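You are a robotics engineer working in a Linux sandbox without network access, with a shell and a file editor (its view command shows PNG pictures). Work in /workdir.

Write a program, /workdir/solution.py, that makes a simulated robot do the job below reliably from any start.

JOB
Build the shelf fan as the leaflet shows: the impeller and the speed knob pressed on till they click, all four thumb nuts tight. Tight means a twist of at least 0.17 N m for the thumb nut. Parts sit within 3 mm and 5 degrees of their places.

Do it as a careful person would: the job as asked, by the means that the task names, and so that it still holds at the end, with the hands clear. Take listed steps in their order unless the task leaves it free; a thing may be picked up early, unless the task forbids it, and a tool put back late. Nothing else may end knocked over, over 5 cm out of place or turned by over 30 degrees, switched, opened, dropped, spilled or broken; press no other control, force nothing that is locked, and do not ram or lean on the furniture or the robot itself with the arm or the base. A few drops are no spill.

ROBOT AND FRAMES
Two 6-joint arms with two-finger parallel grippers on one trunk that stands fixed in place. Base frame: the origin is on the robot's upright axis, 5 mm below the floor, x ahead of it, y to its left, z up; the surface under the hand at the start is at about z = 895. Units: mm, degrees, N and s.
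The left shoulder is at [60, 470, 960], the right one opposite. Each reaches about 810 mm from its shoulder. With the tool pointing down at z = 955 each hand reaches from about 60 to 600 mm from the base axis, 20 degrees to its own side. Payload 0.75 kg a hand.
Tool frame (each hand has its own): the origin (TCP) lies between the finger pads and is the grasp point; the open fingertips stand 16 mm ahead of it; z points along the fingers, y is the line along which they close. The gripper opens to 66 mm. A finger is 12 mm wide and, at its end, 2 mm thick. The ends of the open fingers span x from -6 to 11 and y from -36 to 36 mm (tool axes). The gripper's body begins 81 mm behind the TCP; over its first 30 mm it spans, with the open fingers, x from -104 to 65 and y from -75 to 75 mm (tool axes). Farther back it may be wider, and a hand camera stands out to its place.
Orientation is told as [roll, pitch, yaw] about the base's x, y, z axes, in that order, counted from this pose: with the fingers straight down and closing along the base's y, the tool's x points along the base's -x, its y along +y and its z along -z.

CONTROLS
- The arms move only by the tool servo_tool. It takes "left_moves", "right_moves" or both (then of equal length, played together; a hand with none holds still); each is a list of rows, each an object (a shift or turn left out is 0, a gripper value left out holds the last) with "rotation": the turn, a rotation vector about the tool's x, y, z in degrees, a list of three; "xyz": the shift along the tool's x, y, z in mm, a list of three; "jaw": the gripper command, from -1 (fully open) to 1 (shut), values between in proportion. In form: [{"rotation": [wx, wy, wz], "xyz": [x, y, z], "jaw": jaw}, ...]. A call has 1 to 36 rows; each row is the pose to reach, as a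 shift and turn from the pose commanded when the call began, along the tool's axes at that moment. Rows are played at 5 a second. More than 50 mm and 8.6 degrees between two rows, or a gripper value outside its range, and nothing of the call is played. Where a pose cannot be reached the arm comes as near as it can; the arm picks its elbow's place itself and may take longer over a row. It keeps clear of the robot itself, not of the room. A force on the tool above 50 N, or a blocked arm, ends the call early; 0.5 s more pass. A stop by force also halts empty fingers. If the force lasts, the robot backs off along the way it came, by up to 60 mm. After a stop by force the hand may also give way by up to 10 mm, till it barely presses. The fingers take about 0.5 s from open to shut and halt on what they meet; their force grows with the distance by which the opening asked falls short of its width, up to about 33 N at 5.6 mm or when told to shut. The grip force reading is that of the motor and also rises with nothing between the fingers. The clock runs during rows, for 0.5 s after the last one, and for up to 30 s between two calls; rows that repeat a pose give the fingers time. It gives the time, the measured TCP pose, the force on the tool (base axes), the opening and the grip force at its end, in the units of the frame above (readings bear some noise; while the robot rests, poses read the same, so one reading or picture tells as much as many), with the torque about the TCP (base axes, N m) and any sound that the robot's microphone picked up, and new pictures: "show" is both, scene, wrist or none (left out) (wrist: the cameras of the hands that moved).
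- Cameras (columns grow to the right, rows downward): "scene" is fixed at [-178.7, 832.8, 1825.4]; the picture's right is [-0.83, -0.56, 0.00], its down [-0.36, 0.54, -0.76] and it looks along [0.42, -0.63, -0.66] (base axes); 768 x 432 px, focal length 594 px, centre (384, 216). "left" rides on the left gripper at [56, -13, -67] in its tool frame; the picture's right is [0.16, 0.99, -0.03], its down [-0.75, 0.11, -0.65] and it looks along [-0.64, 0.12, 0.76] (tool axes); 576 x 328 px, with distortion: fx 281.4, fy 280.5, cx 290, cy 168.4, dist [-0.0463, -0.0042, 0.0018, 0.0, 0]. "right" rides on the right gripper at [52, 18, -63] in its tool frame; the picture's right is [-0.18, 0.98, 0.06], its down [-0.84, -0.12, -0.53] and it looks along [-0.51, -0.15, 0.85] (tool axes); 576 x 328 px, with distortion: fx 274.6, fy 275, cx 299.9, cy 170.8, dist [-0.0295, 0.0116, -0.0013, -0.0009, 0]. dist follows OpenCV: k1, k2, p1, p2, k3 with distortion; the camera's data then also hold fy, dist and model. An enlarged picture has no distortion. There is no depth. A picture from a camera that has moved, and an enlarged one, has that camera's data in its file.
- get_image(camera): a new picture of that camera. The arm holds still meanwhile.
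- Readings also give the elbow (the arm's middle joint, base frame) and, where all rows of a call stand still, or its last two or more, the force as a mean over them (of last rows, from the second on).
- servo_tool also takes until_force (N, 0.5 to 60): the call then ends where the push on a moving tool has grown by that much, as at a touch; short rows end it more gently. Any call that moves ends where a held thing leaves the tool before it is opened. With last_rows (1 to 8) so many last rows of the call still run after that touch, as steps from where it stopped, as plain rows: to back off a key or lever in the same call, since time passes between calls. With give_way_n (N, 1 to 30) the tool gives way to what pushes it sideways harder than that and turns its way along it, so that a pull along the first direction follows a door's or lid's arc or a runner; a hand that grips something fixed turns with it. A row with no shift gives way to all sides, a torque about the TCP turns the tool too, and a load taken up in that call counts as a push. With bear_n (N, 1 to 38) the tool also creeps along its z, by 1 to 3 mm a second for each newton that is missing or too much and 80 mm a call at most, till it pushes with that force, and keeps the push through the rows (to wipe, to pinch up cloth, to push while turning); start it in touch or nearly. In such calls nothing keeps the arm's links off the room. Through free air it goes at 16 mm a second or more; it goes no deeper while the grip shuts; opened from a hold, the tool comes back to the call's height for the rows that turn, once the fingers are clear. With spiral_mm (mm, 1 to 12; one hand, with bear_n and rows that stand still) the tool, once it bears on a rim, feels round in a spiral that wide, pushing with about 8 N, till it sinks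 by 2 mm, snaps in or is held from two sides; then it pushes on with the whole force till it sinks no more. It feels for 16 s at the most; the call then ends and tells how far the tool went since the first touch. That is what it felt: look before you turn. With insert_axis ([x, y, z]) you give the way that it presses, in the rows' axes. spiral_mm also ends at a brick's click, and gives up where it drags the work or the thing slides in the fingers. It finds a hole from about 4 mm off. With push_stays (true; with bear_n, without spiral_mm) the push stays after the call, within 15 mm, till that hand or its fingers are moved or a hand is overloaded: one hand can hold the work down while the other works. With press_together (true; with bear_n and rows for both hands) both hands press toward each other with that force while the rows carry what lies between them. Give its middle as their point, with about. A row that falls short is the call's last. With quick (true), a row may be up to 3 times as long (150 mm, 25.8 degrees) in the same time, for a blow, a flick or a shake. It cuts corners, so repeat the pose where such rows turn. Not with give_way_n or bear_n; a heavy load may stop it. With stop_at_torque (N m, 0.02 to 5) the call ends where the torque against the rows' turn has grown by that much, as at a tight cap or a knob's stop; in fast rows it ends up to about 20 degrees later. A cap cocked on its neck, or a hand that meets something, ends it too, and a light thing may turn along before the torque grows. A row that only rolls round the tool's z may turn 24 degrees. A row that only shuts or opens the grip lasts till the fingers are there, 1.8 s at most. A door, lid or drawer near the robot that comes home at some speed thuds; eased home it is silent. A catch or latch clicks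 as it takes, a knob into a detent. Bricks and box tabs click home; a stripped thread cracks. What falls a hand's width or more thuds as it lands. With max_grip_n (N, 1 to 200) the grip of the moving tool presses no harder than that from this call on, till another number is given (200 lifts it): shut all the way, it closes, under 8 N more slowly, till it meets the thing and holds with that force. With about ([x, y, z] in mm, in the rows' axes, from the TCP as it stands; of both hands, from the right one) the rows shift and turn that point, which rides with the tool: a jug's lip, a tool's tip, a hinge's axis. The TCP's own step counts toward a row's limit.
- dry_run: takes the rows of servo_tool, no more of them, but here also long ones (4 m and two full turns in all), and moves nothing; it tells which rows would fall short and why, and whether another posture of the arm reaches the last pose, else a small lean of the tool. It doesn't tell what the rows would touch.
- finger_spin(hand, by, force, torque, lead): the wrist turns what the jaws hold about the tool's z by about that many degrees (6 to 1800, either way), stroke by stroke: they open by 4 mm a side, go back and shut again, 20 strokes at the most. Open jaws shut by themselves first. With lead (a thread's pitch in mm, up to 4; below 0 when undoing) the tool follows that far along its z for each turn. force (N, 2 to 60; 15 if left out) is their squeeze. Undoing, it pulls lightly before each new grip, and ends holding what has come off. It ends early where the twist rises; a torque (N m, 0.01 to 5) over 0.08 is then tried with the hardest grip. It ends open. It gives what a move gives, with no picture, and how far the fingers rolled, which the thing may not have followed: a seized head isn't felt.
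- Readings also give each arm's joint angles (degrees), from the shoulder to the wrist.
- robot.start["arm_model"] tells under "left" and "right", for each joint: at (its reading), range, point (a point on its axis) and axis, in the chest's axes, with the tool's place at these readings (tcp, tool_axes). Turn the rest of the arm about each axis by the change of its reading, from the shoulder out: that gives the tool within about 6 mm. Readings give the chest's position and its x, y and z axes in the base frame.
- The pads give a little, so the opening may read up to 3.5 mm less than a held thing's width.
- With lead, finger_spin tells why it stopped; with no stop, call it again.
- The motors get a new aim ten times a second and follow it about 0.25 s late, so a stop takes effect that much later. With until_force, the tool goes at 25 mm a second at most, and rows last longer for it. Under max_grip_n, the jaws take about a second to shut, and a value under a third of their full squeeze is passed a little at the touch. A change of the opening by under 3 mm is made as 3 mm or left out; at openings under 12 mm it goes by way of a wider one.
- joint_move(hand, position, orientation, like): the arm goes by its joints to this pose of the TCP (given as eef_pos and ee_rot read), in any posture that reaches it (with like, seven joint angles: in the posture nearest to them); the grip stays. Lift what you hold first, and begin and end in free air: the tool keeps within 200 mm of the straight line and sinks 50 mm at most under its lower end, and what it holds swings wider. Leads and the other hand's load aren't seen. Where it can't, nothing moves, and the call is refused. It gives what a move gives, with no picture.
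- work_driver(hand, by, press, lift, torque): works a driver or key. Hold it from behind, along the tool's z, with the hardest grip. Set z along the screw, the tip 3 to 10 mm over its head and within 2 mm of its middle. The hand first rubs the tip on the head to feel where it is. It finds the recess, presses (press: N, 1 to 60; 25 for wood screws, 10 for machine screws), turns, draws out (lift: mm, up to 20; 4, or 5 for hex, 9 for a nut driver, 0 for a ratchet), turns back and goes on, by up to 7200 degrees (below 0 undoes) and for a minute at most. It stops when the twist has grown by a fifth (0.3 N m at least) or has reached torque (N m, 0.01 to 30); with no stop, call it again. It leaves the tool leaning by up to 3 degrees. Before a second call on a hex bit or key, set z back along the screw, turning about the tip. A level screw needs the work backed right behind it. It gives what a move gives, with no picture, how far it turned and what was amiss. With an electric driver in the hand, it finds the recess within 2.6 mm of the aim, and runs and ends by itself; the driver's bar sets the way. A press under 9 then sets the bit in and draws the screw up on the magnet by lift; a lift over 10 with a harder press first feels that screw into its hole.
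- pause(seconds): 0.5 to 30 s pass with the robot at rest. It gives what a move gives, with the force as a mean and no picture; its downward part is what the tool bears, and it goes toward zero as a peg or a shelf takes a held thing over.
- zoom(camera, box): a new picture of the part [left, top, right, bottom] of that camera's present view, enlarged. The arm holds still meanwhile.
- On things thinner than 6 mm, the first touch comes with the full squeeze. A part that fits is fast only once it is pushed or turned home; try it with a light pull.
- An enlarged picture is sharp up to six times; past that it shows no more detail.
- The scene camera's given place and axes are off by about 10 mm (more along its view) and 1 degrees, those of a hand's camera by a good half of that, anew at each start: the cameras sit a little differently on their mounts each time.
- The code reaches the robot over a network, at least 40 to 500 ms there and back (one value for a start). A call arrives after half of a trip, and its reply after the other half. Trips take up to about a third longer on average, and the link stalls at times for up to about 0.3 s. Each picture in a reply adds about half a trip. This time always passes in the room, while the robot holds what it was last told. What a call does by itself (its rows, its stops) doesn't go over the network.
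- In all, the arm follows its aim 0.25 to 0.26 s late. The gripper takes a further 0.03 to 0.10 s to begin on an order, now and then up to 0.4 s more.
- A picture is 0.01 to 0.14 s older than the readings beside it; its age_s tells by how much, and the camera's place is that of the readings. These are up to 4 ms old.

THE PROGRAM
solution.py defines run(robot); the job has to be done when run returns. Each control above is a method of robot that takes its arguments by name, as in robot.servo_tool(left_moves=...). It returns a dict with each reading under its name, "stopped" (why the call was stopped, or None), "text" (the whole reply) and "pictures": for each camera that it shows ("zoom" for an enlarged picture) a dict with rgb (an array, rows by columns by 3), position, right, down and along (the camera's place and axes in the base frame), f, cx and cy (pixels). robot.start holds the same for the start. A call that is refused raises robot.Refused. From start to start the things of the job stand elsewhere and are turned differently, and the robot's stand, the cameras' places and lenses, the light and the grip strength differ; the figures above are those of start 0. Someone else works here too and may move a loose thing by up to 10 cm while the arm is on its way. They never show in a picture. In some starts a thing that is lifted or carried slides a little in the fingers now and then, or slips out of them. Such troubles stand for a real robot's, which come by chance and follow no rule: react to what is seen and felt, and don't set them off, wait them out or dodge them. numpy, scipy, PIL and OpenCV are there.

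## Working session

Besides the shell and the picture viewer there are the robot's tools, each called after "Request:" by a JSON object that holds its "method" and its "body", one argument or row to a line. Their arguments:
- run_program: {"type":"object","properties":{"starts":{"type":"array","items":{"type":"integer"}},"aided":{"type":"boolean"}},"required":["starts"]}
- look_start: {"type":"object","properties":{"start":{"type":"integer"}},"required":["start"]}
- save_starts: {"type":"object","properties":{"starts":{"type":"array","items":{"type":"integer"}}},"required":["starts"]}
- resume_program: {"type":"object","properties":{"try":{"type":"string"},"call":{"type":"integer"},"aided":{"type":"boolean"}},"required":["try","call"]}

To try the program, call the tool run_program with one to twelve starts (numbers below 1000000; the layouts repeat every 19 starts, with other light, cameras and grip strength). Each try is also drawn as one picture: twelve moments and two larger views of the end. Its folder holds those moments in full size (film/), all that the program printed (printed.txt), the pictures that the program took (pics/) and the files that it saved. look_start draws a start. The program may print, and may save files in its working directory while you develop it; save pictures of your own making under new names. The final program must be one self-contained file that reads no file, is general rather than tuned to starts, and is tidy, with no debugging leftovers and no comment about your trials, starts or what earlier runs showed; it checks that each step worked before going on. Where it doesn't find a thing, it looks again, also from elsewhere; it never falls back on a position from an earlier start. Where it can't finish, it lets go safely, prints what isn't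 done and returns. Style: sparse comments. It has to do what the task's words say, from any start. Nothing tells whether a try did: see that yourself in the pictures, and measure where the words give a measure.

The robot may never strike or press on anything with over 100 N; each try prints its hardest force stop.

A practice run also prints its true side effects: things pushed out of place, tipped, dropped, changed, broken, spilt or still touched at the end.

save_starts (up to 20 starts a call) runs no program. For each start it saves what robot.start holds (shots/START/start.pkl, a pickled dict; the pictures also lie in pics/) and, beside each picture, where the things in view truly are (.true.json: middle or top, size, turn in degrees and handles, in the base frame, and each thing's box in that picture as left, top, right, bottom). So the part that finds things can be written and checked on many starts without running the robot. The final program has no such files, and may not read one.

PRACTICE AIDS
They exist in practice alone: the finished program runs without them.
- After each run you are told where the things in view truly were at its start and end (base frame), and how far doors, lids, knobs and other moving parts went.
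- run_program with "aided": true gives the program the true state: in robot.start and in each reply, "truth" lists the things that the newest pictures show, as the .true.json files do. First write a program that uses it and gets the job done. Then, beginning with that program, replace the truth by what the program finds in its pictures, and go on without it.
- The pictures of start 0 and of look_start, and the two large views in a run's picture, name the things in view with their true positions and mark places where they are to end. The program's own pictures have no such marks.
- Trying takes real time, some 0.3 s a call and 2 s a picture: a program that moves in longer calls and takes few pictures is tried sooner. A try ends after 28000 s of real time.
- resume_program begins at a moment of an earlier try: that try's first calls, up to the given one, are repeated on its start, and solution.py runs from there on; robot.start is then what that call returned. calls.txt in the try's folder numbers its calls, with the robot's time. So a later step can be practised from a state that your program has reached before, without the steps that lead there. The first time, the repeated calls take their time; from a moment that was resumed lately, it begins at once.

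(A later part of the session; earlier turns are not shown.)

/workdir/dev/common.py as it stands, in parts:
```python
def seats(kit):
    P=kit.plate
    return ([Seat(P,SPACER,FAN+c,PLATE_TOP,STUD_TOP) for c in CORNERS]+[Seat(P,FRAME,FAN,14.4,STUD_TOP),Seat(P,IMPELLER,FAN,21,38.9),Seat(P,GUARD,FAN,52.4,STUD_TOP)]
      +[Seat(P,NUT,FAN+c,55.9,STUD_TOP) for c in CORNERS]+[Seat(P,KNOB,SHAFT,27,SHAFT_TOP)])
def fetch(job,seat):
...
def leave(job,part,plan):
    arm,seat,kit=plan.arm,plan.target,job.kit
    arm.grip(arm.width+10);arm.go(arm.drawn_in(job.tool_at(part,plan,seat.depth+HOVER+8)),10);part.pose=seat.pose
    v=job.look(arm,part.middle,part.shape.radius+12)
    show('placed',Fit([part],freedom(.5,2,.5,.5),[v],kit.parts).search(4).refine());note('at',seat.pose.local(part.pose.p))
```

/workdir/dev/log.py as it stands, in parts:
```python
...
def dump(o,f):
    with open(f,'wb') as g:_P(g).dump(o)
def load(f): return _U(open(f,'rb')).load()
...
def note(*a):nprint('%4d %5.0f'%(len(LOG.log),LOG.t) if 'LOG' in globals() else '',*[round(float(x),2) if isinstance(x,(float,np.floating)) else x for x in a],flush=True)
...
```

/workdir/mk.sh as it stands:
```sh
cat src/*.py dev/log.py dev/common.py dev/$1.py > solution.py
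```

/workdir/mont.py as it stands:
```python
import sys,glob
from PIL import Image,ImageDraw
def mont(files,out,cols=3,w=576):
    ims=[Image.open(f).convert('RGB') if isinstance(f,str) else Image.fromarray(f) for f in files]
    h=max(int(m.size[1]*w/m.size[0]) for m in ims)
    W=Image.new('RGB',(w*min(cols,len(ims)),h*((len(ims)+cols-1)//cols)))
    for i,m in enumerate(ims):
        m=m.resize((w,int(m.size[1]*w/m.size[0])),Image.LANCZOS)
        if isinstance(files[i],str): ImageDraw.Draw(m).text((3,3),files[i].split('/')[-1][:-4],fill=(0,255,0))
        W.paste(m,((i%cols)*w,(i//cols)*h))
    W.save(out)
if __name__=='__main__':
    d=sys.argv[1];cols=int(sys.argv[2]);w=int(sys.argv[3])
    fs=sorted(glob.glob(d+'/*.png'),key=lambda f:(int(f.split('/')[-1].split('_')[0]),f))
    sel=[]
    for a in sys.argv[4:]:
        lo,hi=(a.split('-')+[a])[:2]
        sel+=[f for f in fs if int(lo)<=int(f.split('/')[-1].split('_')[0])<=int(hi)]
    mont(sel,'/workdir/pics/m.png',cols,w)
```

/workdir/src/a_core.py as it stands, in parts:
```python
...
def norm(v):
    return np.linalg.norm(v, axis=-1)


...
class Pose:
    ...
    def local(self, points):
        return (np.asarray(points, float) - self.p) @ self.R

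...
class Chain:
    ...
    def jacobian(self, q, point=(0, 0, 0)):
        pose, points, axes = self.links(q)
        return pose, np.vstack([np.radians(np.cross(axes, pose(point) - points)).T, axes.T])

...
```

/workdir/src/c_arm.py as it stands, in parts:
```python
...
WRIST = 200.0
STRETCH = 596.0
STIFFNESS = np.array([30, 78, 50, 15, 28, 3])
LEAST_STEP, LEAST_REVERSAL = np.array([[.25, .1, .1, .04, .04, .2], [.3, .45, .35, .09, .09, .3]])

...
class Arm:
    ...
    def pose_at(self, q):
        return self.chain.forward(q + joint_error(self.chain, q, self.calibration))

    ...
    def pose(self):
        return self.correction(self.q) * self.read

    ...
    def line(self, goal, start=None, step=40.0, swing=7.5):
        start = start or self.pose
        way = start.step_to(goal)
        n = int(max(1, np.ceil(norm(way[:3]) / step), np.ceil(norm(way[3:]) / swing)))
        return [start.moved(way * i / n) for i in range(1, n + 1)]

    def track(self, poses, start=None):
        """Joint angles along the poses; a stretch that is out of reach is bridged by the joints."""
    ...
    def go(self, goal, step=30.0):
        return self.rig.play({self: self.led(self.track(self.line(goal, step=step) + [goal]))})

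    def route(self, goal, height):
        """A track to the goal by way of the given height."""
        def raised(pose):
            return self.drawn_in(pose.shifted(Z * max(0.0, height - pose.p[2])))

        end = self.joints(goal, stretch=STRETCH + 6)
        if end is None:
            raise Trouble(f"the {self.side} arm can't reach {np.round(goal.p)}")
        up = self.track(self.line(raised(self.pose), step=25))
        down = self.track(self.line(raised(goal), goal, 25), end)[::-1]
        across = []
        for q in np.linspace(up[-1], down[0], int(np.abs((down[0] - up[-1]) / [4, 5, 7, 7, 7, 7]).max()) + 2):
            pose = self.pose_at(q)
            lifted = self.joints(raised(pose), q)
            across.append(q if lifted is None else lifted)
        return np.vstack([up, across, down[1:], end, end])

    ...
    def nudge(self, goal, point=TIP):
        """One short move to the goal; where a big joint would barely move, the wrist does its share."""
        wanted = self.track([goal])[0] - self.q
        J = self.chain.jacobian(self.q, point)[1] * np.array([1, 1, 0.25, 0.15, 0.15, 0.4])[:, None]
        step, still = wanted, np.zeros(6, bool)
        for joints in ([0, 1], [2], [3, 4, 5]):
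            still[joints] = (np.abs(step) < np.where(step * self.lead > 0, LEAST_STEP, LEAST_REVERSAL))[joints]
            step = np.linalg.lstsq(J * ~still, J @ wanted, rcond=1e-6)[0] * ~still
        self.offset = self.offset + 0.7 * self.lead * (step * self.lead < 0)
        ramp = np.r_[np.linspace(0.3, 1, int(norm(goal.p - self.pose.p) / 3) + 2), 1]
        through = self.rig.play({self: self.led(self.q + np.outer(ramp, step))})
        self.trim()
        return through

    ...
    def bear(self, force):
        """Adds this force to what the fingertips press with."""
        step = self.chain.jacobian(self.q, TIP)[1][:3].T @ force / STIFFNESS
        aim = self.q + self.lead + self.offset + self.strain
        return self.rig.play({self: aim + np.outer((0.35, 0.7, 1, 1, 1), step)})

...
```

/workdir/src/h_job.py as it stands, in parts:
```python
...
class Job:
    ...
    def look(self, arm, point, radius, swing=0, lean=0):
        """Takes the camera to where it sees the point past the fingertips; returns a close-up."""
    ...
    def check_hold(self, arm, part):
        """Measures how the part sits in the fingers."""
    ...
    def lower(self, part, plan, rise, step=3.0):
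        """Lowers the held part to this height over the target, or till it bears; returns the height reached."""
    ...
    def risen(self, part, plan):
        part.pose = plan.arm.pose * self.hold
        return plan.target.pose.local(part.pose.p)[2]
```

```bash
cd /workdir && python3 - <<'EOF'
p='src/c_arm.py';s=open(p).read()
a=s.index('        """One short move to the goal;');b=s.index("        self.offset = self.offset + 0.7")
s=s[:a]+'''        """One short move to the goal, by those joints whose help outweighs their jerkiness."""
        J = self.chain.jacobian(self.q, point)[1] * np.array([1, 1, 0.5, 0.7, 0.7, 1])[:, None]
        wanted = J @ (self.track([goal])[0] - self.q)
        steps = [np.linalg.lstsq(J * used, wanted, rcond=1e-6)[0] * used for used in np.ndindex((2,) * 6)]
        step = min(steps, key=lambda s: norm(J @ s - wanted) ** 2 + JERK @ (s != 0) + REVERSAL_JERK @ (s * self.lead < 0))
'''+s[b:]
import re
s=re.sub(r'LEAST_STEP, LEAST_REVERSAL = .*','JERK, REVERSAL_JERK = np.array([[0.5, 0.25, 0.2, 0.04, 0.04, 0.04], [0.9, 2.0, 0.8, 0.08, 0.08, 0.05]])',s)
s=s.replace('''        down = self.track(self.line(raised(goal), goal, 25), end)[::-1]
''','''        last = end - SINKING
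        down = self.track(self.line(raised(self.pose_at(last)), self.pose_at(last), 25), last)[::-1]
''').replace("np.vstack([up, across, down[1:], end, end])","np.vstack([up, across, down[1:], end - np.outer((1, 0.45, 0.15, 0, 0), SINKING)])")
s=s.replace('STRETCH = 596.0\n','STRETCH = 596.0\nSINKING = np.array([0, 1.0, 0.6, 0, -1.6, 0])\n')
open(p,'w').write(s)
EOF
cat > dev/m_b.py <<'EOF'
def main(robot):
    job=load('/workdir/runs/016_start7/job4.pkl');job.rig.robot=robot;kit=job.kit
    seat=seats(kit)[-1]
    v=job.look(job.rig.arms[1],seat.pose.p,25);cv2.imwrite('shaft.jpg',v.rgb[::-1,::-1,::-1])
    part,plan=fetch(job,seat);arm=plan.arm
    dump((job,part,plan),'job5.pkl');note('dump5')
    job.lower(part,plan,-3);job.check_hold(arm,part);job.rig.heard=''
    for i in range(7):
        arm.bear(-4*Z);job.risen(part,plan);note('bear',i,seat.pose.local(part.pose.p),part.pose.tilt,arm.force,arm.torque,arm.strain)
        if 'snap' in job.rig.heard:break
    job.check_hold(arm,part)
    arm.go(arm.pose);note('relaxed',arm.force,arm.strain)
    leave(job,part,plan)
EOF
bash mk.sh m_b
```

```text
(no output)
```

Request:
{"method": "resume_program", "body": {
  "try": "016_start7",
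  "call": 418,
  "aided": true
}}

```text
start 7: the program ran to its end; ended at 697 s after 40 calls; force stops 0; side effects: none; picture: runs/019_start7/film.png
truly, at the start (base frame, mm): fan frame middle [538.0, 15.0, 916.0], turned 6.0 degrees; finger guard middle [537.0, -383.0, 906.0], turned 8.0 degrees; spacer middle [545.0, 137.0, 903.0], turned 15.0 degrees; spacer middle [467.0, 243.0, 895.0], turned -132.0 degrees; spacer middle [553.0, 108.0, 903.0], turned 179.0 degrees; spacer middle [533.0, 186.0, 903.0], turned -50.0 degrees; fan impeller middle [404.0, 25.0, 912.0], turned -44.0 degrees; thumb nut middle [353.0, -307.0, 905.0], turned 123.0 degrees; thumb nut middle [326.0, -338.0, 905.0], turned -178.0 degrees; thumb nut middle [355.0, -481.0, 905.0], turned -159.0 degrees; thumb nut middle [450.0, -499.0, 905.0], turned 20.0 degrees; speed knob middle [448.0, -383.0, 906.0], turned -53.0 degrees; shelf fan kit board middle [474.0, -169.0, 896.0], turned -96.0 degrees; wall plate middle [509.0, -173.0, 930.0], turned -96.0 degrees
truly, at the end (base frame, mm): fan frame middle [514.0, -139.0, 931.0], turned -6.0 degrees; finger guard middle [514.0, -139.0, 959.0], turned -6.0 degrees; spacer middle [560.0, -197.0, 906.0], turned 163.0 degrees; spacer middle [467.0, -82.0, 906.0], turned 165.0 degrees; spacer middle [455.0, -186.0, 906.0], turned -103.0 degrees; fan impeller middle [514.0, -139.0, 933.0], turned -64.0 degrees; thumb nut middle [353.0, -307.0, 905.0], turned 123.0 degrees; thumb nut middle [326.0, -337.0, 905.0], turned -178.0 degrees; thumb nut middle [355.0, -481.0, 905.0], turned -159.0 degrees; thumb nut middle [450.0, -499.0, 905.0], turned 20.0 degrees; speed knob middle [502.0, -246.0, 933.0], turned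 -43.0 degrees; wall plate middle [510.0, -174.0, 930.0], turned -96.0 degrees; shelf fan kit board middle [474.0, -169.0, 896.0], turned -96.0 degrees; fan leaflet middle [744.0, -301.0, 1022.0], turned -100.0 degrees; seed cloth middle [528.0, 532.0, 897.0], its own corners [[398.0, 661.0, 887.0], [375.0, 454.0, 891.0], [664.0, 417.0, 890.0], [681.0, 595.0, 894.0]], 59% lying open; misting bottle middle [682.0, 375.0, 1004.0], turned 164.0 degrees
```

```bash
cd /workdir; cut -c1-170 runs/019_start7/notes.txt | grep -v -E "stops so far"; python3 -c "
from mont import mont
import glob
mont(sorted(glob.glob('runs/019_start7/*.jpg')),'pics/m.png',3,420)"
```

```text
   6   650 inspect speed knob q 0.6 ev 27.04 [ 447.29 -378.4   893.45] tilt 0.26 wob 0.26
   6   650 plan right 0 0.26 Seat [ 499.75 -240.23  920.58] 0.15
   7   653    settle [0.62 0.61 4.59] [-0.27 -0.13  0.18]
   9   657    settle [-0.43 -0.23 -1.15] [-0.15  0.22  0.12]
   9   657 at pick [-0.49 -0.28 -1.14  0.15 -0.22 -0.12] [ 1.7 -0.3  0.8]
  10   657 before speed knob q 0.61 ev 13.8 [ 446.94 -378.39  893.51] tilt 0.28 wob 0.2
  11   658 width 21.1 [-0.4 -0.1  1.1] [-0.59 -0.18 -1.14  0.15 -0.22 -0.12]
  13   660 hold speed knob q 0.63 ev 11.22 [ 444.54 -379.23  916.62] tilt 1.28 wob 0.03
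  13   660    moved in hand [ 0.07  0.21  0.09 -0.48  0.01  0.  ] 21.1
  15   664 hold speed knob q 0.63 ev 10.96 [ 499.05 -238.12  950.11] tilt 0.16 wob 0.03
  15   664    moved in hand [-0.2   0.03  0.18  0.02 -0.12 -0.  ] 21.1
  16   665    settle [-0.51  0.99  3.72] [ 0.41  0.53 -0.2 ]
  17   667    settle [-0.02 -0.85  1.5 ] [ 0.85  0.53 -0.  ]
  18   668    settle [-1.13  0.59 -1.46] [ 0.68 -0.01  0.1 ]
  19   669    settle [-0.59 -0.74 -1.28] [1.08 0.09 0.09]
  20   670    settle [ 0.38 -0.36 -1.48] [0.86 0.31 0.1 ]
  20   670 dump5
  21   672   lower 12.12 [-0.24  0.15 10.93] [-0.5  0.3 -0.8] 0.0
  22   673   lower 7.93 [-0.25  0.25 10.83] [1.9 0.3 2.8] 2.9
  23   675   lower 7.83 [0.31 0.51 7.83] [1.6 0.2 2. ] 0.0
  24   676   lower 4.83 [0.58 0.32 4.54] [3.  1.  1.4] 0.0
  25   678   lower 1.54 [0.53 0.09 1.46] [ 2.8 -0.1  1. ] 0.0
  26   679   lower -1.54 [0.29 0.4  1.16] [ 1.4 -1.6  3.3] 2.7
  27   680   lower -1.84 [0.27 0.49 1.07] [-1.1 -1.9  6.6] 5.61
  28   680 hold speed knob q 0.56 ev 10.01 [ 499.8  -240.7   922.31] tilt 1.06 wob 0.1
  28   680    moved in hand [-0.42 -0.16  0.67  0.31  1.32  0.  ] 21.1
  29   682 bear 0 [0.49 0.52 1.64] 1.08 [-0.3 -1.3 11. ] [-0.07 -0.01 -0.04] [0.11 1.12 0.34 0.07 0.18 0.28]
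  30   684 bear 1 [0.43 0.36 1.54] 1.2 [-1.8 -2.2 14.8] [-0.05 -0.02  0.01] [ 0.1   1.41  1.    0.08 -0.12  0.27]
  31   685 bear 2 [0.4  0.41 1.44] 1.08 [ 0.4 -1.1 17.5] [-0.11  0.02 -0.03] [0.1  2.   1.14 0.08 0.19 0.37]
  32   687 bear 3 [0.4  0.41 1.44] 1.08 [-0.4 -1.9 22. ] [-0.06  0.01  0.05] [0.1  2.45 1.56 0.08 0.19 0.37]
  33   689 bear 4 [0.43 0.28 1.24] 1.14 [-0.9 -1.1 25.3] [ 0.02 -0.01  0.01] [0.1  2.85 1.99 0.08 0.14 0.37]
   >> 34 heard: snap
  34   690 bear 5 [0.88 0.75 0.34] 1.08 [ 5.   1.6 30.5] [-0.24  0.21  0.02] [0.16 3.3  2.22 0.1  0.39 0.42]
  35   690 hold speed knob q 0.58 ev 10.32 [ 499.96 -241.1   920.92] tilt 1.1 wob 0.07
  35   690    moved in hand [-0.45  0.08  0.   -0.03  0.05  0.  ] 21.1
  36   692 relaxed [-2.  -1.2  4.2] [ 0.02  0.03 -0.01 -0.09 -0.07  0.04]
  40   697 placed speed knob q 0.66 ev 15.14 [ 500.07 -240.93  921.07] tilt 0.69 wob 0.42
  40   697 at [0.67 0.39 0.48]
```

View /workdir/pics/m.png

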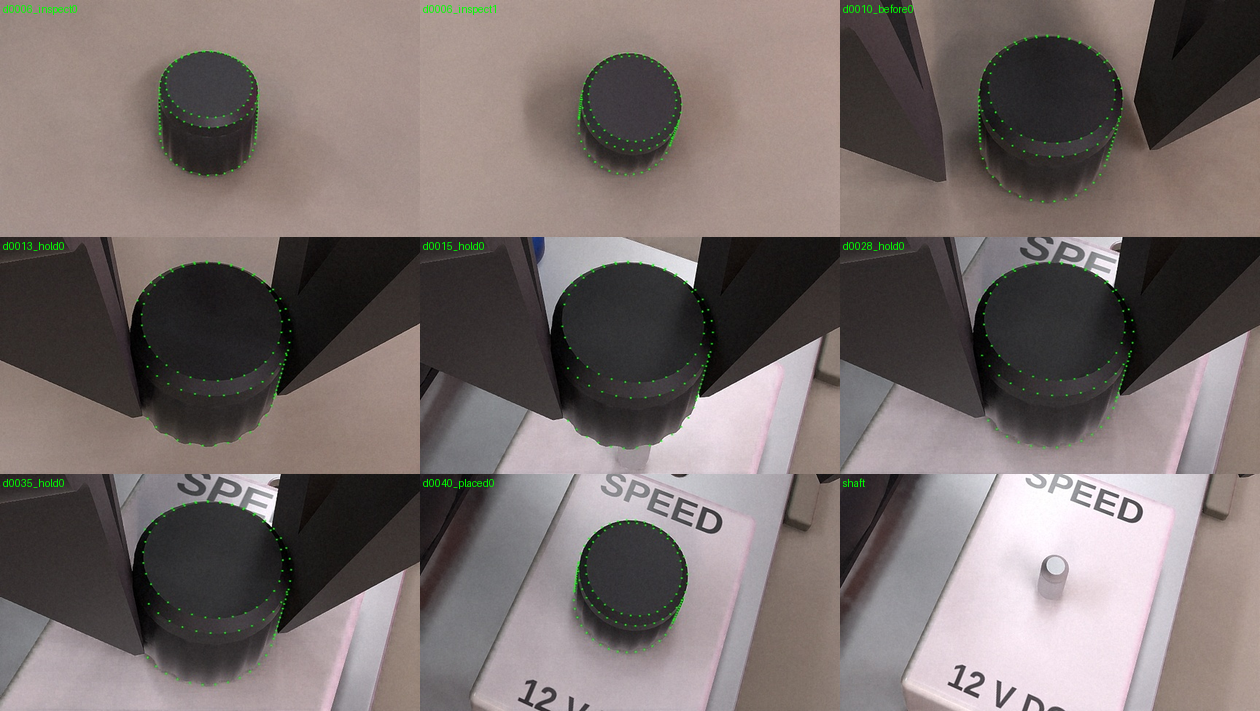

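Request:
{"method": "save_starts", "body": {
  "starts": [1900,1905,1909,1911,1912,1915,1918,190000,190005,190015,190018,570005,570015,570018,570003,570007]
}}

```text
shots/1900: start.pkl, pics/000_scene.true.json, pics/000_right.true.json, pics/000_left.true.json
shots/1905: start.pkl, pics/000_scene.true.json, pics/000_right.true.json, pics/000_left.true.json
shots/1909: start.pkl, pics/000_scene.true.json, pics/000_right.true.json, pics/000_left.true.json
shots/1911: start.pkl, pics/000_scene.true.json, pics/000_right.true.json, pics/000_left.true.json
shots/1912: start.pkl, pics/000_scene.true.json, pics/000_right.true.json, pics/000_left.true.json
shots/1915: start.pkl, pics/000_scene.true.json, pics/000_right.true.json, pics/000_left.true.json
shots/1918: start.pkl, pics/000_scene.true.json, pics/000_right.true.json, pics/000_left.true.json
shots/190000: start.pkl, pics/000_scene.true.json, pics/000_right.true.json, pics/000_left.true.json
shots/190005: start.pkl, pics/000_scene.true.json, pics/000_right.true.json, pics/000_left.true.json
shots/190015: start.pkl, pics/000_scene.true.json, pics/000_right.true.json, pics/000_left.true.json
shots/190018: start.pkl, pics/000_scene.true.json, pics/000_right.true.json, pics/000_left.true.json
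shots/570005: start.pkl, pics/000_scene.true.json, pics/000_right.true.json, pics/000_left.true.json
shots/570015: start.pkl, pics/000_scene.true.json, pics/000_right.true.json, pics/000_left.true.json
shots/570018: start.pkl, pics/000_scene.true.json, pics/000_right.true.json, pics/000_left.true.json
shots/570003: start.pkl, pics/000_scene.true.json, pics/000_right.true.json, pics/000_left.true.json
shots/570007: start.pkl, pics/000_scene.true.json, pics/000_right.true.json, pics/000_left.true.json
```

```bash
cd /workdir && python3 - <<'EOF'
import glob,json,os
def things(s):
    T={}
    for f in glob.glob(f'shots/{s}/**/*.true.json',recursive=True):
        d=json.load(open(f));d=d['things'] if isinstance(d,dict) and 'things' in d else d
        for t in d:T[(t['name'],tuple(t['centre']))]=t
    return T
S=sorted((int(s) for s in os.listdir('shots')),key=lambda s:(s%19,s))
for s in S:
    if s%19 not in (0,5,9,15,18,3):continue
    T=things(s)
    print(s%19,s,' '.join('%s(%d,%d%s)'%(n.split()[-1][:2],c[0],c[1],' T%d'%t['tilt'] if t.get('tilt',0)>3 else '') for (n,c),t in sorted(T.items()) if n.split()[-1] in('spacer','nut','knob','frame','plate')))
EOF
```

```text
0 0 fr(362,34) sp(360,378) sp(463,355) sp(497,309) sp(623,274 T31) kn(513,-302) nu(329,-139) nu(393,-197) nu(400,-284) nu(417,-105) pl(510,35)
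0 19 fr(362,34) sp(360,378) sp(463,355) sp(497,309) sp(623,275 T34) kn(512,-302) nu(329,-139) nu(393,-197) nu(400,-284) nu(417,-105) pl(510,35)
0 1900 fr(362,34) sp(360,378) sp(463,355) sp(497,309) sp(623,274 T30) nu(329,-139) nu(393,-197) nu(400,-284) nu(417,-105) pl(510,35)
0 190000 fr(362,34) sp(360,378) sp(463,355) sp(497,309) sp(623,274 T31) kn(512,-302) nu(329,-139) nu(393,-197) nu(400,-284) nu(417,-105) pl(510,35)
3 3 fr(517,151) sp(428,277) sp(473,385) sp(565,304) sp(570,251) kn(442,-195) nu(393,-187) nu(399,-214) nu(418,-348) nu(474,-338) pl(523,-25)
3 570003 fr(517,151) sp(428,277) sp(473,385) sp(565,304) sp(570,251) kn(442,-195) nu(393,-187) nu(399,-214) nu(418,-348) nu(473,-338) pl(523,-25)
5 5 fr(603,165) sp(401,278 T90) sp(530,359) sp(590,261) sp(618,316) kn(481,-350) nu(382,-129) nu(385,-239) nu(408,-207) nu(569,-390) pl(556,-30)
5 1905 fr(603,165) sp(401,278 T90) sp(530,359) sp(590,261) sp(618,316) kn(481,-350) nu(382,-129) nu(385,-239) nu(408,-207) nu(569,-390) pl(556,-30)
5 190005 fr(603,164) sp(402,283 T90) sp(530,359) sp(590,261) sp(618,316) kn(480,-350) nu(382,-130) nu(385,-239) nu(408,-208) nu(569,-390) pl(556,-30)
5 570005 fr(603,165) sp(402,276 T90) sp(530,359) sp(590,261) sp(618,316) kn(481,-350) nu(382,-129) nu(385,-239) nu(408,-207) nu(569,-390) pl(556,-30)
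9 9 fr(558,106) sp(374,322) sp(418,295) sp(569,196) sp(592,221) kn(432,-271) nu(386,-337 T10) nu(502,-330) nu(579,-422) nu(650,-394) pl(540,-81)
9 1909 fr(558,106) sp(374,322) sp(418,295) sp(569,196) sp(592,221) kn(432,-271) nu(387,-337 T10) nu(502,-330) nu(579,-422) nu(650,-394) pl(540,-81)
15 15 fr(577,117) sp(389,285) sp(540,217) sp(543,324) sp(597,233) kn(515,-397) nu(356,-206 T43) nu(375,-266) nu(391,-216) nu(580,-423) pl(540,-61)
15 1915 fr(577,117) sp(389,285) sp(540,217) sp(543,324) sp(597,233) kn(515,-397) nu(355,-210 T40) nu(375,-266) nu(391,-216) nu(580,-423) pl(540,-61)
15 190015 fr(577,117) sp(389,285) sp(540,217) sp(543,324) sp(597,233) kn(515,-397) nu(357,-205 T12) nu(375,-266) nu(391,-216) nu(580,-423) pl(540,-61)
15 570015 fr(577,117) sp(389,285) sp(540,217) sp(543,324) sp(597,233) kn(515,-397) nu(357,-206 T45) nu(375,-266) nu(391,-216) nu(580,-423) pl(540,-61)
18 18 fr(594,157) sp(413,290) sp(473,287) sp(665,383) sp(667,187) kn(639,-307) nu(372,-177) nu(454,-155) nu(456,-244) nu(521,-376) pl(543,-29)
18 1918 fr(594,157) sp(413,290) sp(473,287) sp(665,383) sp(667,187) kn(639,-307) nu(372,-177) nu(454,-155) nu(456,-244) nu(521,-376) pl(543,-29)
18 190018 fr(594,157) sp(413,290) sp(473,287) sp(665,383) sp(667,187) kn(639,-307) nu(372,-177) nu(454,-155) nu(456,-244) nu(521,-376) pl(543,-29)
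18 570018 fr(594,157) sp(413,290) sp(473,287) sp(665,383) sp(667,187) kn(639,-307) nu(372,-177) nu(454,-155) nu(456,-244) nu(521,-376) pl(543,-29)
```

```bash
cd /workdir && cat mk.sh && wc -l src/*.py dev/*.py && cat src/a_core.py src/b_camera.py
```

```text
cat src/*.py dev/log.py dev/common.py dev/$1.py > solution.py
  160 src/a_core.py
  220 src/b_camera.py
  282 src/c_arm.py
  213 src/d_fit.py
   74 src/e_shapes.py
  206 src/f_find.py
  150 src/g_plan.py
  126 src/h_job.py
  126 dev/base0.py
   20 dev/common.py
   51 dev/log.py
   23 dev/m_a.py
   13 dev/m_b.py
   24 dev/m_c.py
   34 dev/m_collect.py
   10 dev/m_survey.py
   12 dev/m_x.py
   44 dev/shapes.py
 1788 total
"""Builds the shelf fan: spacers, frame, impeller, guard, thumb nuts, speed knob."""
import cv2
import numpy as np
from scipy.linalg import block_diag
from scipy.ndimage import gaussian_filter1d, maximum_filter
from scipy.spatial.transform import Rotation

X, Y, Z = np.eye(3)
DOWN = np.diag([-1.0, 1.0, -1.0])
JOINTS = [0, 1, 3, 4, 5, 6]
OPENING = 66.0
TIP = np.array([2.7, 0.0, 16.0])


class Trouble(Exception):
    """A step did not work out."""


class Lost(Trouble):
    """The held part has left the fingers."""


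# ---------------------------------------------------------------- geometry

def norm(v):
    return np.linalg.norm(v, axis=-1)


def unit(v):
    return v / np.maximum(norm(v), 1e-12)[..., None]


def turn(vector):
    return Rotation.from_rotvec(vector, degrees=True).as_matrix()


def turn_vector(matrix):
    return Rotation.from_matrix(matrix).as_rotvec(degrees=True)


def turn_between(a, b):
    return turn(unit(np.cross(a, b)) * angle(a, b))


def angle(a, b):
    return np.degrees(np.arctan2(norm(np.cross(a, b)), np.sum(a * b, axis=-1)))


def heading(v):
    return np.degrees(np.arctan2(v[1], v[0]))


def toward(degrees):
    a = np.radians(degrees)
    return np.stack([np.cos(a), np.sin(a), 0 * a], -1)


def wrap(degrees, period=360.0):
    return (degrees + period / 2) % period - period / 2


def skew(v):
    return np.cross(np.eye(3), v[..., None, :])


class Pose:
    def __init__(self, p=(0, 0, 0), R=np.eye(3)):
        self.p, self.R = np.array(p, float), np.array(R, float)

    def __mul__(self, other):
        return Pose(self(other.p), self.R @ other.R)

    def __call__(self, points):
        return np.asarray(points, float) @ self.R.T + self.p

    def local(self, points):
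        return (np.asarray(points, float) - self.p) @ self.R

    def inverse(self):
        return Pose(-self.p @ self.R, self.R.T)

    def shifted(self, by):
        return Pose(self.p + by, self.R)

    def turned(self, vector, about=None):
        about = self.p if about is None else about
        R = turn(vector)
        return Pose(about + R @ (self.p - about), R @ self.R)

    def moved(self, step):
        return self.turned(step[3:6]).shifted(step[:3])

    def step_to(self, other):
        return np.r_[other.p - self.p, turn_vector(other.R @ self.R.T)]

    @property
    def axis(self):
        return self.R[:, 2]

    @property
    def tilt(self):
        return angle(self.axis, Z)

    @property
    def yaw(self):
        return heading(self.R[:, 0])


def leaning(lean, azimuth, roll=0.0):
    """Tool axes with the fingers leaning out towards the azimuth."""
    return turn(Z * azimuth) @ turn(X * roll) @ turn(-Y * lean) @ DOWN


class Chain:
    """Forward and inverse kinematics of one arm."""

    def __init__(self, start, side):
        model = start["arm_model"][side]
        chest = Pose(start["chest position"], np.array(start["chest axes"]).T)
        self.rest = np.array(model["at"])[JOINTS]
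        self.low, self.high = np.array(model["range"])[JOINTS].T
        self.points = chest(np.array(model["point"])[JOINTS])
        self.axes = unit(np.array(model["axis"])[JOINTS] @ chest.R.T)
        self.cross = skew(self.axes)
        axes = Rotation.from_matrix(chest.R @ np.array(model["tool_axes"]).T)
        self.tool = Pose(chest(model["tcp"]), axes.as_matrix())
        self.shoulder = self.points[1]

    def links(self, q):
        a = np.radians(q - self.rest)[:, None, None]
        turns = np.eye(3) + np.sin(a) * self.cross + (1 - np.cos(a)) * (self.cross @ self.cross)
        R, t, points, axes = np.eye(3), np.zeros(3), [], []
        for point, axis, Q in zip(self.points, self.axes, turns):
            points.append(R @ point + t)
            axes.append(R @ axis)
            t, R = t + R @ (point - Q @ point), R @ Q
        return Pose(t, R) * self.tool, np.array(points), np.array(axes)

    def forward(self, q):
        return self.links(q)[0]

    def levers(self, q):
        """The lever of the hand's weight about each joint."""
        pose, points, axes = self.links(q)
        return -np.cross(axes, pose.p - 120 * pose.axis - points)[:, 2]

    def jacobian(self, q, point=(0, 0, 0)):
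        pose, points, axes = self.links(q)
        return pose, np.vstack([np.radians(np.cross(axes, pose(point) - points)).T, axes.T])

    def solve(self, goal, q):
        """Joint angles near q for the goal, or None."""
        for _ in range(30):
            pose, J = self.jacobian(q)
            error = pose.step_to(goal)
            if np.abs(error).max() < 2e-3:
                return q
            step = np.linalg.solve(J.T @ J + 1e-4 * np.eye(6), J.T @ error)
            q = np.clip(q + step * min(1, 25 / np.abs(step).max()), self.low, self.high)
        return None


# ---------------------------------------------------------------- cameras and calibration

# Per arm: six joint offsets, four sags under gravity, the camera's shift and turn on its mount.
CALIBRATION_SPREAD = np.r_[1, .5, .5, 3, 2, 5, [.08] * 4, 4, 4, 7, [.35] * 3]


def joint_error(chain, q, calibration):
    return calibration[:6] + np.r_[0, calibration[6:10] * chain.levers(q)[1:5] / [400, 300, 100, 100], 0]


def in_gripper(points, width, margin=0.0):
    """Which points, in tool axes, lie in the fingers or the gripper's body."""
    x, y, back = points[..., 0], np.abs(points[..., 1]) - width / 2, TIP[2] - points[..., 2]
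    finger = ((back > -margin) & (back < 100) & (y > np.interp(back, [0, 45], [0, 5]) - margin)
              & (y < np.interp(back, [0, 32, 42, 60], [2.5, 16, 26, 30]) + margin)
              & (np.abs(x - TIP[0]) < np.interp(back, [0, 60], [4.7, 28]) - 0.25 * np.maximum(y - 0.11 * back, 0) + margin))
    body = ((back > 95 - margin) & (back < 240) & (np.abs(points[..., 1]) < 75 + margin)
            & (x < 36 + margin) & (x > np.where(np.abs(points[..., 1]) < 25, -104, -36) - margin))
    return finger | body


class View:
    """One picture of a hand camera, without distortion, and the state it was taken in."""

    def __init__(self, arm, picture):
        self.arm, self.q, self.read_tool, self.width = arm, arm.q, arm.read, arm.width
        self.other_tool = arm.rig.other(arm).pose
        self.f = float(picture["f"])
        self.centre = np.array([picture["cx"], picture["cy"]]) - 0.5
        self.rgb = np.ascontiguousarray(picture["rgb"], np.uint8)
        self.size = np.array(self.rgb.shape[1::-1])
        if picture.get("dist") is not None:
            K = np.array([[self.f, 0, self.centre[0]], [0, self.f, self.centre[1]], [0, 0, 1]])
            lens = K.copy()
            lens[1, 1] = picture["fy"]
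            maps = cv2.initUndistortRectifyMap(lens, np.array(picture["dist"], float), None, K,
                                               tuple(self.size), cv2.CV_32FC1)
            self.rgb = cv2.remap(self.rgb, *maps, cv2.INTER_CUBIC, borderMode=cv2.BORDER_REPLICATE)
        axes = np.array([picture[k] for k in ("right", "down", "along")]).T
        self.read = Pose(picture["position"], Rotation.from_matrix(axes).as_matrix())
        self.place()

    def pose_for(self, calibration):
        mount = Pose(calibration[10:13], turn(calibration[13:]))
        return self.arm.correction(self.q, calibration) * self.read * mount

    def place(self):
        self.pose = self.pose_for(self.arm.calibration)

    def sensitivity(self):
        """How the camera's pose changes with each number of its arm's calibration."""
        c = self.arm.calibration
        return np.array([self.pose.step_to(self.pose_for(c + d)) for d in 0.01 * np.eye(len(c))]).T * 100

    def project(self, points):
        c = self.pose.local(points)
        return self.centre + self.f * c[..., :2] / np.maximum(c[..., 2:], 1.0)

    def slopes(self, points):
        """Pixels per mm of each point, and per step of the camera's pose."""
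        c = self.pose.local(points)
        depth = np.maximum(c[:, 2], 1.0)[:, None, None]
        by_point = (self.pose.R.T[:2] - c[:, :2, None] / depth * self.pose.axis) * self.f / depth
        return by_point, np.concatenate([-by_point, np.radians(by_point @ skew(points - self.pose.p))], 2)

    def rays(self, pixels):
        xy = (np.asarray(pixels, float) - self.centre) / self.f
        return unit(np.concatenate([xy, np.ones_like(xy[..., :1])], -1) @ self.pose.R.T)

    def frames(self, points, border=3):
        uv = self.project(points)
        return (self.pose.local(points)[..., 2] > 15) & np.all((uv > border) & (uv < self.size - 1 - border), -1)

    def behind_fingers(self, rays, reach=140.0):
        tool = self.arm.correction(self.q) * self.read_tool
        depths = np.minimum(np.arange(24, 140, 2.5), np.asarray(reach)[..., None])
        sight = tool.local(self.pose.p) + (rays @ tool.R)[..., None, :] * depths[..., None]
        return in_gripper(sight, self.width, 1.0).any(-1)

    def behind_hands(self, points):
        rays = points - self.pose.p
        sight = self.other_tool.local(self.pose.p + rays[..., None, :] * np.linspace(0.2, 1, 25)[:, None])
        return self.behind_fingers(unit(rays), norm(rays)) | in_gripper(sight, OPENING, 3.0).any(-1)

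    def finger_mask(self):
        """The pixels that the camera's own fingers cover."""
        hit = self.behind_fingers(self.rays(np.stack(np.meshgrid(*[np.arange(1.5, n, 4) for n in self.size]), -1)))
        return cv2.resize(np.uint8(255) * hit, tuple(self.size)) > 0


def features(view):
    grey = cv2.cvtColor(view.rgb, cv2.COLOR_RGB2GRAY)
    sift = cv2.SIFT_create(1200, contrastThreshold=0.02, enable_precise_upscale=True)
    keys, codes = sift.detectAndCompute(grey, (~view.finger_mask()).astype(np.uint8))
    if len(keys) < 3:
        return np.zeros((3, 2)), np.zeros((3, 128), np.float32)
    return np.array([k.pt for k in keys]), np.sqrt(codes / codes.sum(1, keepdims=True))


def match_views(views):
    """All features' pixels and view numbers, and the pairs that look alike, best first."""
    found = [features(v) for v in views]
    first = np.cumsum([0] + [len(uv) for uv, _ in found])
    pairs, costs = [], []
    for i, (_, a) in enumerate(found):
        for j, (_, b) in enumerate(found[:i]):
            if angle(views[i].pose.axis, views[j].pose.axis) > 75:
                continue
            cost, rows = 2 - 2 * a @ b.T, np.arange(len(a))
            best = cost.argmin(1)
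            mutual, lowest = cost.argmin(0)[best] == rows, cost[rows, best]
            cost[rows, best] = 9
            good = mutual & (lowest < 0.55 * cost.min(1))
            pairs.append(np.c_[first[i] + rows[good], first[j] + best[good]])
            costs.append(lowest[good])
    owner = np.repeat(np.arange(len(views)), np.diff(first))
    return np.vstack([uv for uv, _ in found]), owner, np.vstack(pairs)[np.argsort(np.concatenate(costs))]


def link_tracks(owner, pairs):
    tracks = {}
    for a, b in pairs:
        one, two = tracks.get(a, [a]), tracks.get(b, [b])
        if not set(owner[one]) & set(owner[two]):
            tracks.update(dict.fromkeys(one + two, one + two))
    return [t for key, t in tracks.items() if key == t[0] and len(t) >= 3]


class Calibration:
    """Finds both arms' joint offsets and camera mounts from features seen in many views."""

    def __init__(self, arms):
        self.arms = arms
        self.prior = np.diag(np.tile(CALIBRATION_SPREAD, 2) ** -2.0)
        self.expected = np.zeros(len(self.prior))

    @property
    def values(self):
        return np.concatenate([arm.calibration for arm in self.arms])

    @property
    def pull(self):
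        return self.prior @ (self.expected - self.values)

    def keep(self, information):
        """Makes the present values, known this well, the starting point of later fits."""
        self.prior, self.expected = information, self.values

    def shift(self, step, views):
        for arm, part in zip(self.arms, np.split(step, 2)):
            arm.calibration = arm.calibration + part
        for view in views:
            view.place()

    def sensitivity(self, view):
        own = view.sensitivity()
        return np.hstack([own * (arm is view.arm) for arm in self.arms])

    def fit(self, views):
        pixels, owner, pairs = match_views(views)
        misses = self.meet_rays(views, pixels, owner, pairs)
        tracks = link_tracks(owner, pairs[misses < 1.5])
        if len(tracks) < 60:
            raise Trouble("too few features to calibrate the cameras")
        return self.adjust_bundle(views, pixels, owner, tracks)

    def meet_rays(self, views, pixels, owner, pairs):
        i, j = owner[pairs].T
        G = np.array([self.sensitivity(v) for v in views])
        for softness in (20, 15, 10, 7, 5, 3, 2, 1.5, 1, 1, 0.7):
            rays = np.vstack([v.rays(pixels[owner == k]) for k, v in enumerate(views)])
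            places = np.array([v.pose.p for v in views])
            a, b, base = rays[pairs[:, 0]], rays[pairs[:, 1]], places[j] - places[i]
            size = views[0].f / (np.hypot(norm(np.cross(base, a)), norm(np.cross(base, b))) + 5)
            normal = np.cross(a, b)
            miss = np.sum(base * normal, 1) * size
            by_i = np.c_[-normal, np.radians(np.cross(a, np.cross(b, base)))]
            by_j = np.c_[normal, np.radians(np.cross(b, np.cross(base, a)))]
            J = (np.einsum("nk,nkm->nm", by_i, G[i]) + np.einsum("nk,nkm->nm", by_j, G[j])) * size[:, None]
            weight = 0.1 / softness ** 2 / (1 + (miss / softness) ** 2) ** 2
            H, g = J.T @ (J * weight[:, None]) + self.prior, J.T @ (weight * miss) - self.pull
            self.shift(-np.linalg.solve(H, g), views)
        return np.abs(miss)

    def adjust_bundle(self, views, pixels, owner, tracks):
        seen = np.concatenate(tracks)
        point = np.repeat(np.arange(len(tracks)), [len(t) for t in tracks])[np.argsort(seen)]
        pixels, owner = pixels[np.sort(seen)], owner[np.sort(seen)]

        def total(values):
            out = np.zeros((len(tracks),) + values.shape[1:])
            np.add.at(out, point, values)
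            return out

        rays = np.vstack([v.rays(pixels[owner == k]) for k, v in enumerate(views)])
        guess = np.array([v.pose.p for v in views])[owner] + 600 * rays
        across = 1.00001 * np.eye(3) - rays[:, :, None] * rays[:, None]
        points = np.linalg.solve(total(across), total(across @ guess[:, :, None]))[:, :, 0]
        G = np.array([self.sensitivity(v) for v in views])[owner]
        for softness in (2, 2, 1.5, 1, 1, 0.7, 0.7, 0.6, 0.6, 0.6):
            shares = [points[point[owner == k]] for k in range(len(views))]
            miss = np.vstack([v.project(p) for v, p in zip(views, shares)]) - pixels
            by_point, by_pose = map(np.concatenate, zip(*[v.slopes(p) for v, p in zip(views, shares)]))
            ahead = np.concatenate([v.pose.local(p)[:, 2] > 60 for v, p in zip(views, shares)])
            w = (ahead / 0.6 / (1 + (norm(miss) / softness) ** 2) ** 0.75)[:, None, None]
            A, B, r = w * by_pose @ G, w * by_point, w * miss[:, :, None]
            Bt, flat = B.transpose(0, 2, 1), A.reshape(-1, A.shape[2])
            inverse = np.linalg.inv(total(Bt @ B) + 1e-5 * np.eye(3))
            mixed, pull = total(Bt @ A), total(Bt @ r)
            gain = inverse @ mixed
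            information = flat.T @ flat + self.prior - np.einsum("nki,nkj->ij", mixed, gain)
            g = flat.T @ r.ravel() - self.pull - np.einsum("nki,nk->i", gain, pull[:, :, 0])
            step = -np.linalg.solve(information, g)
            points = points - (inverse @ pull)[:, :, 0] - gain @ step
            self.shift(step, views)
        self.keep(information)
        good = total((norm(miss) < 1.0) * ahead) >= 3
        return points[good & (np.trace(inverse, axis1=1, axis2=2) < 25)]
```

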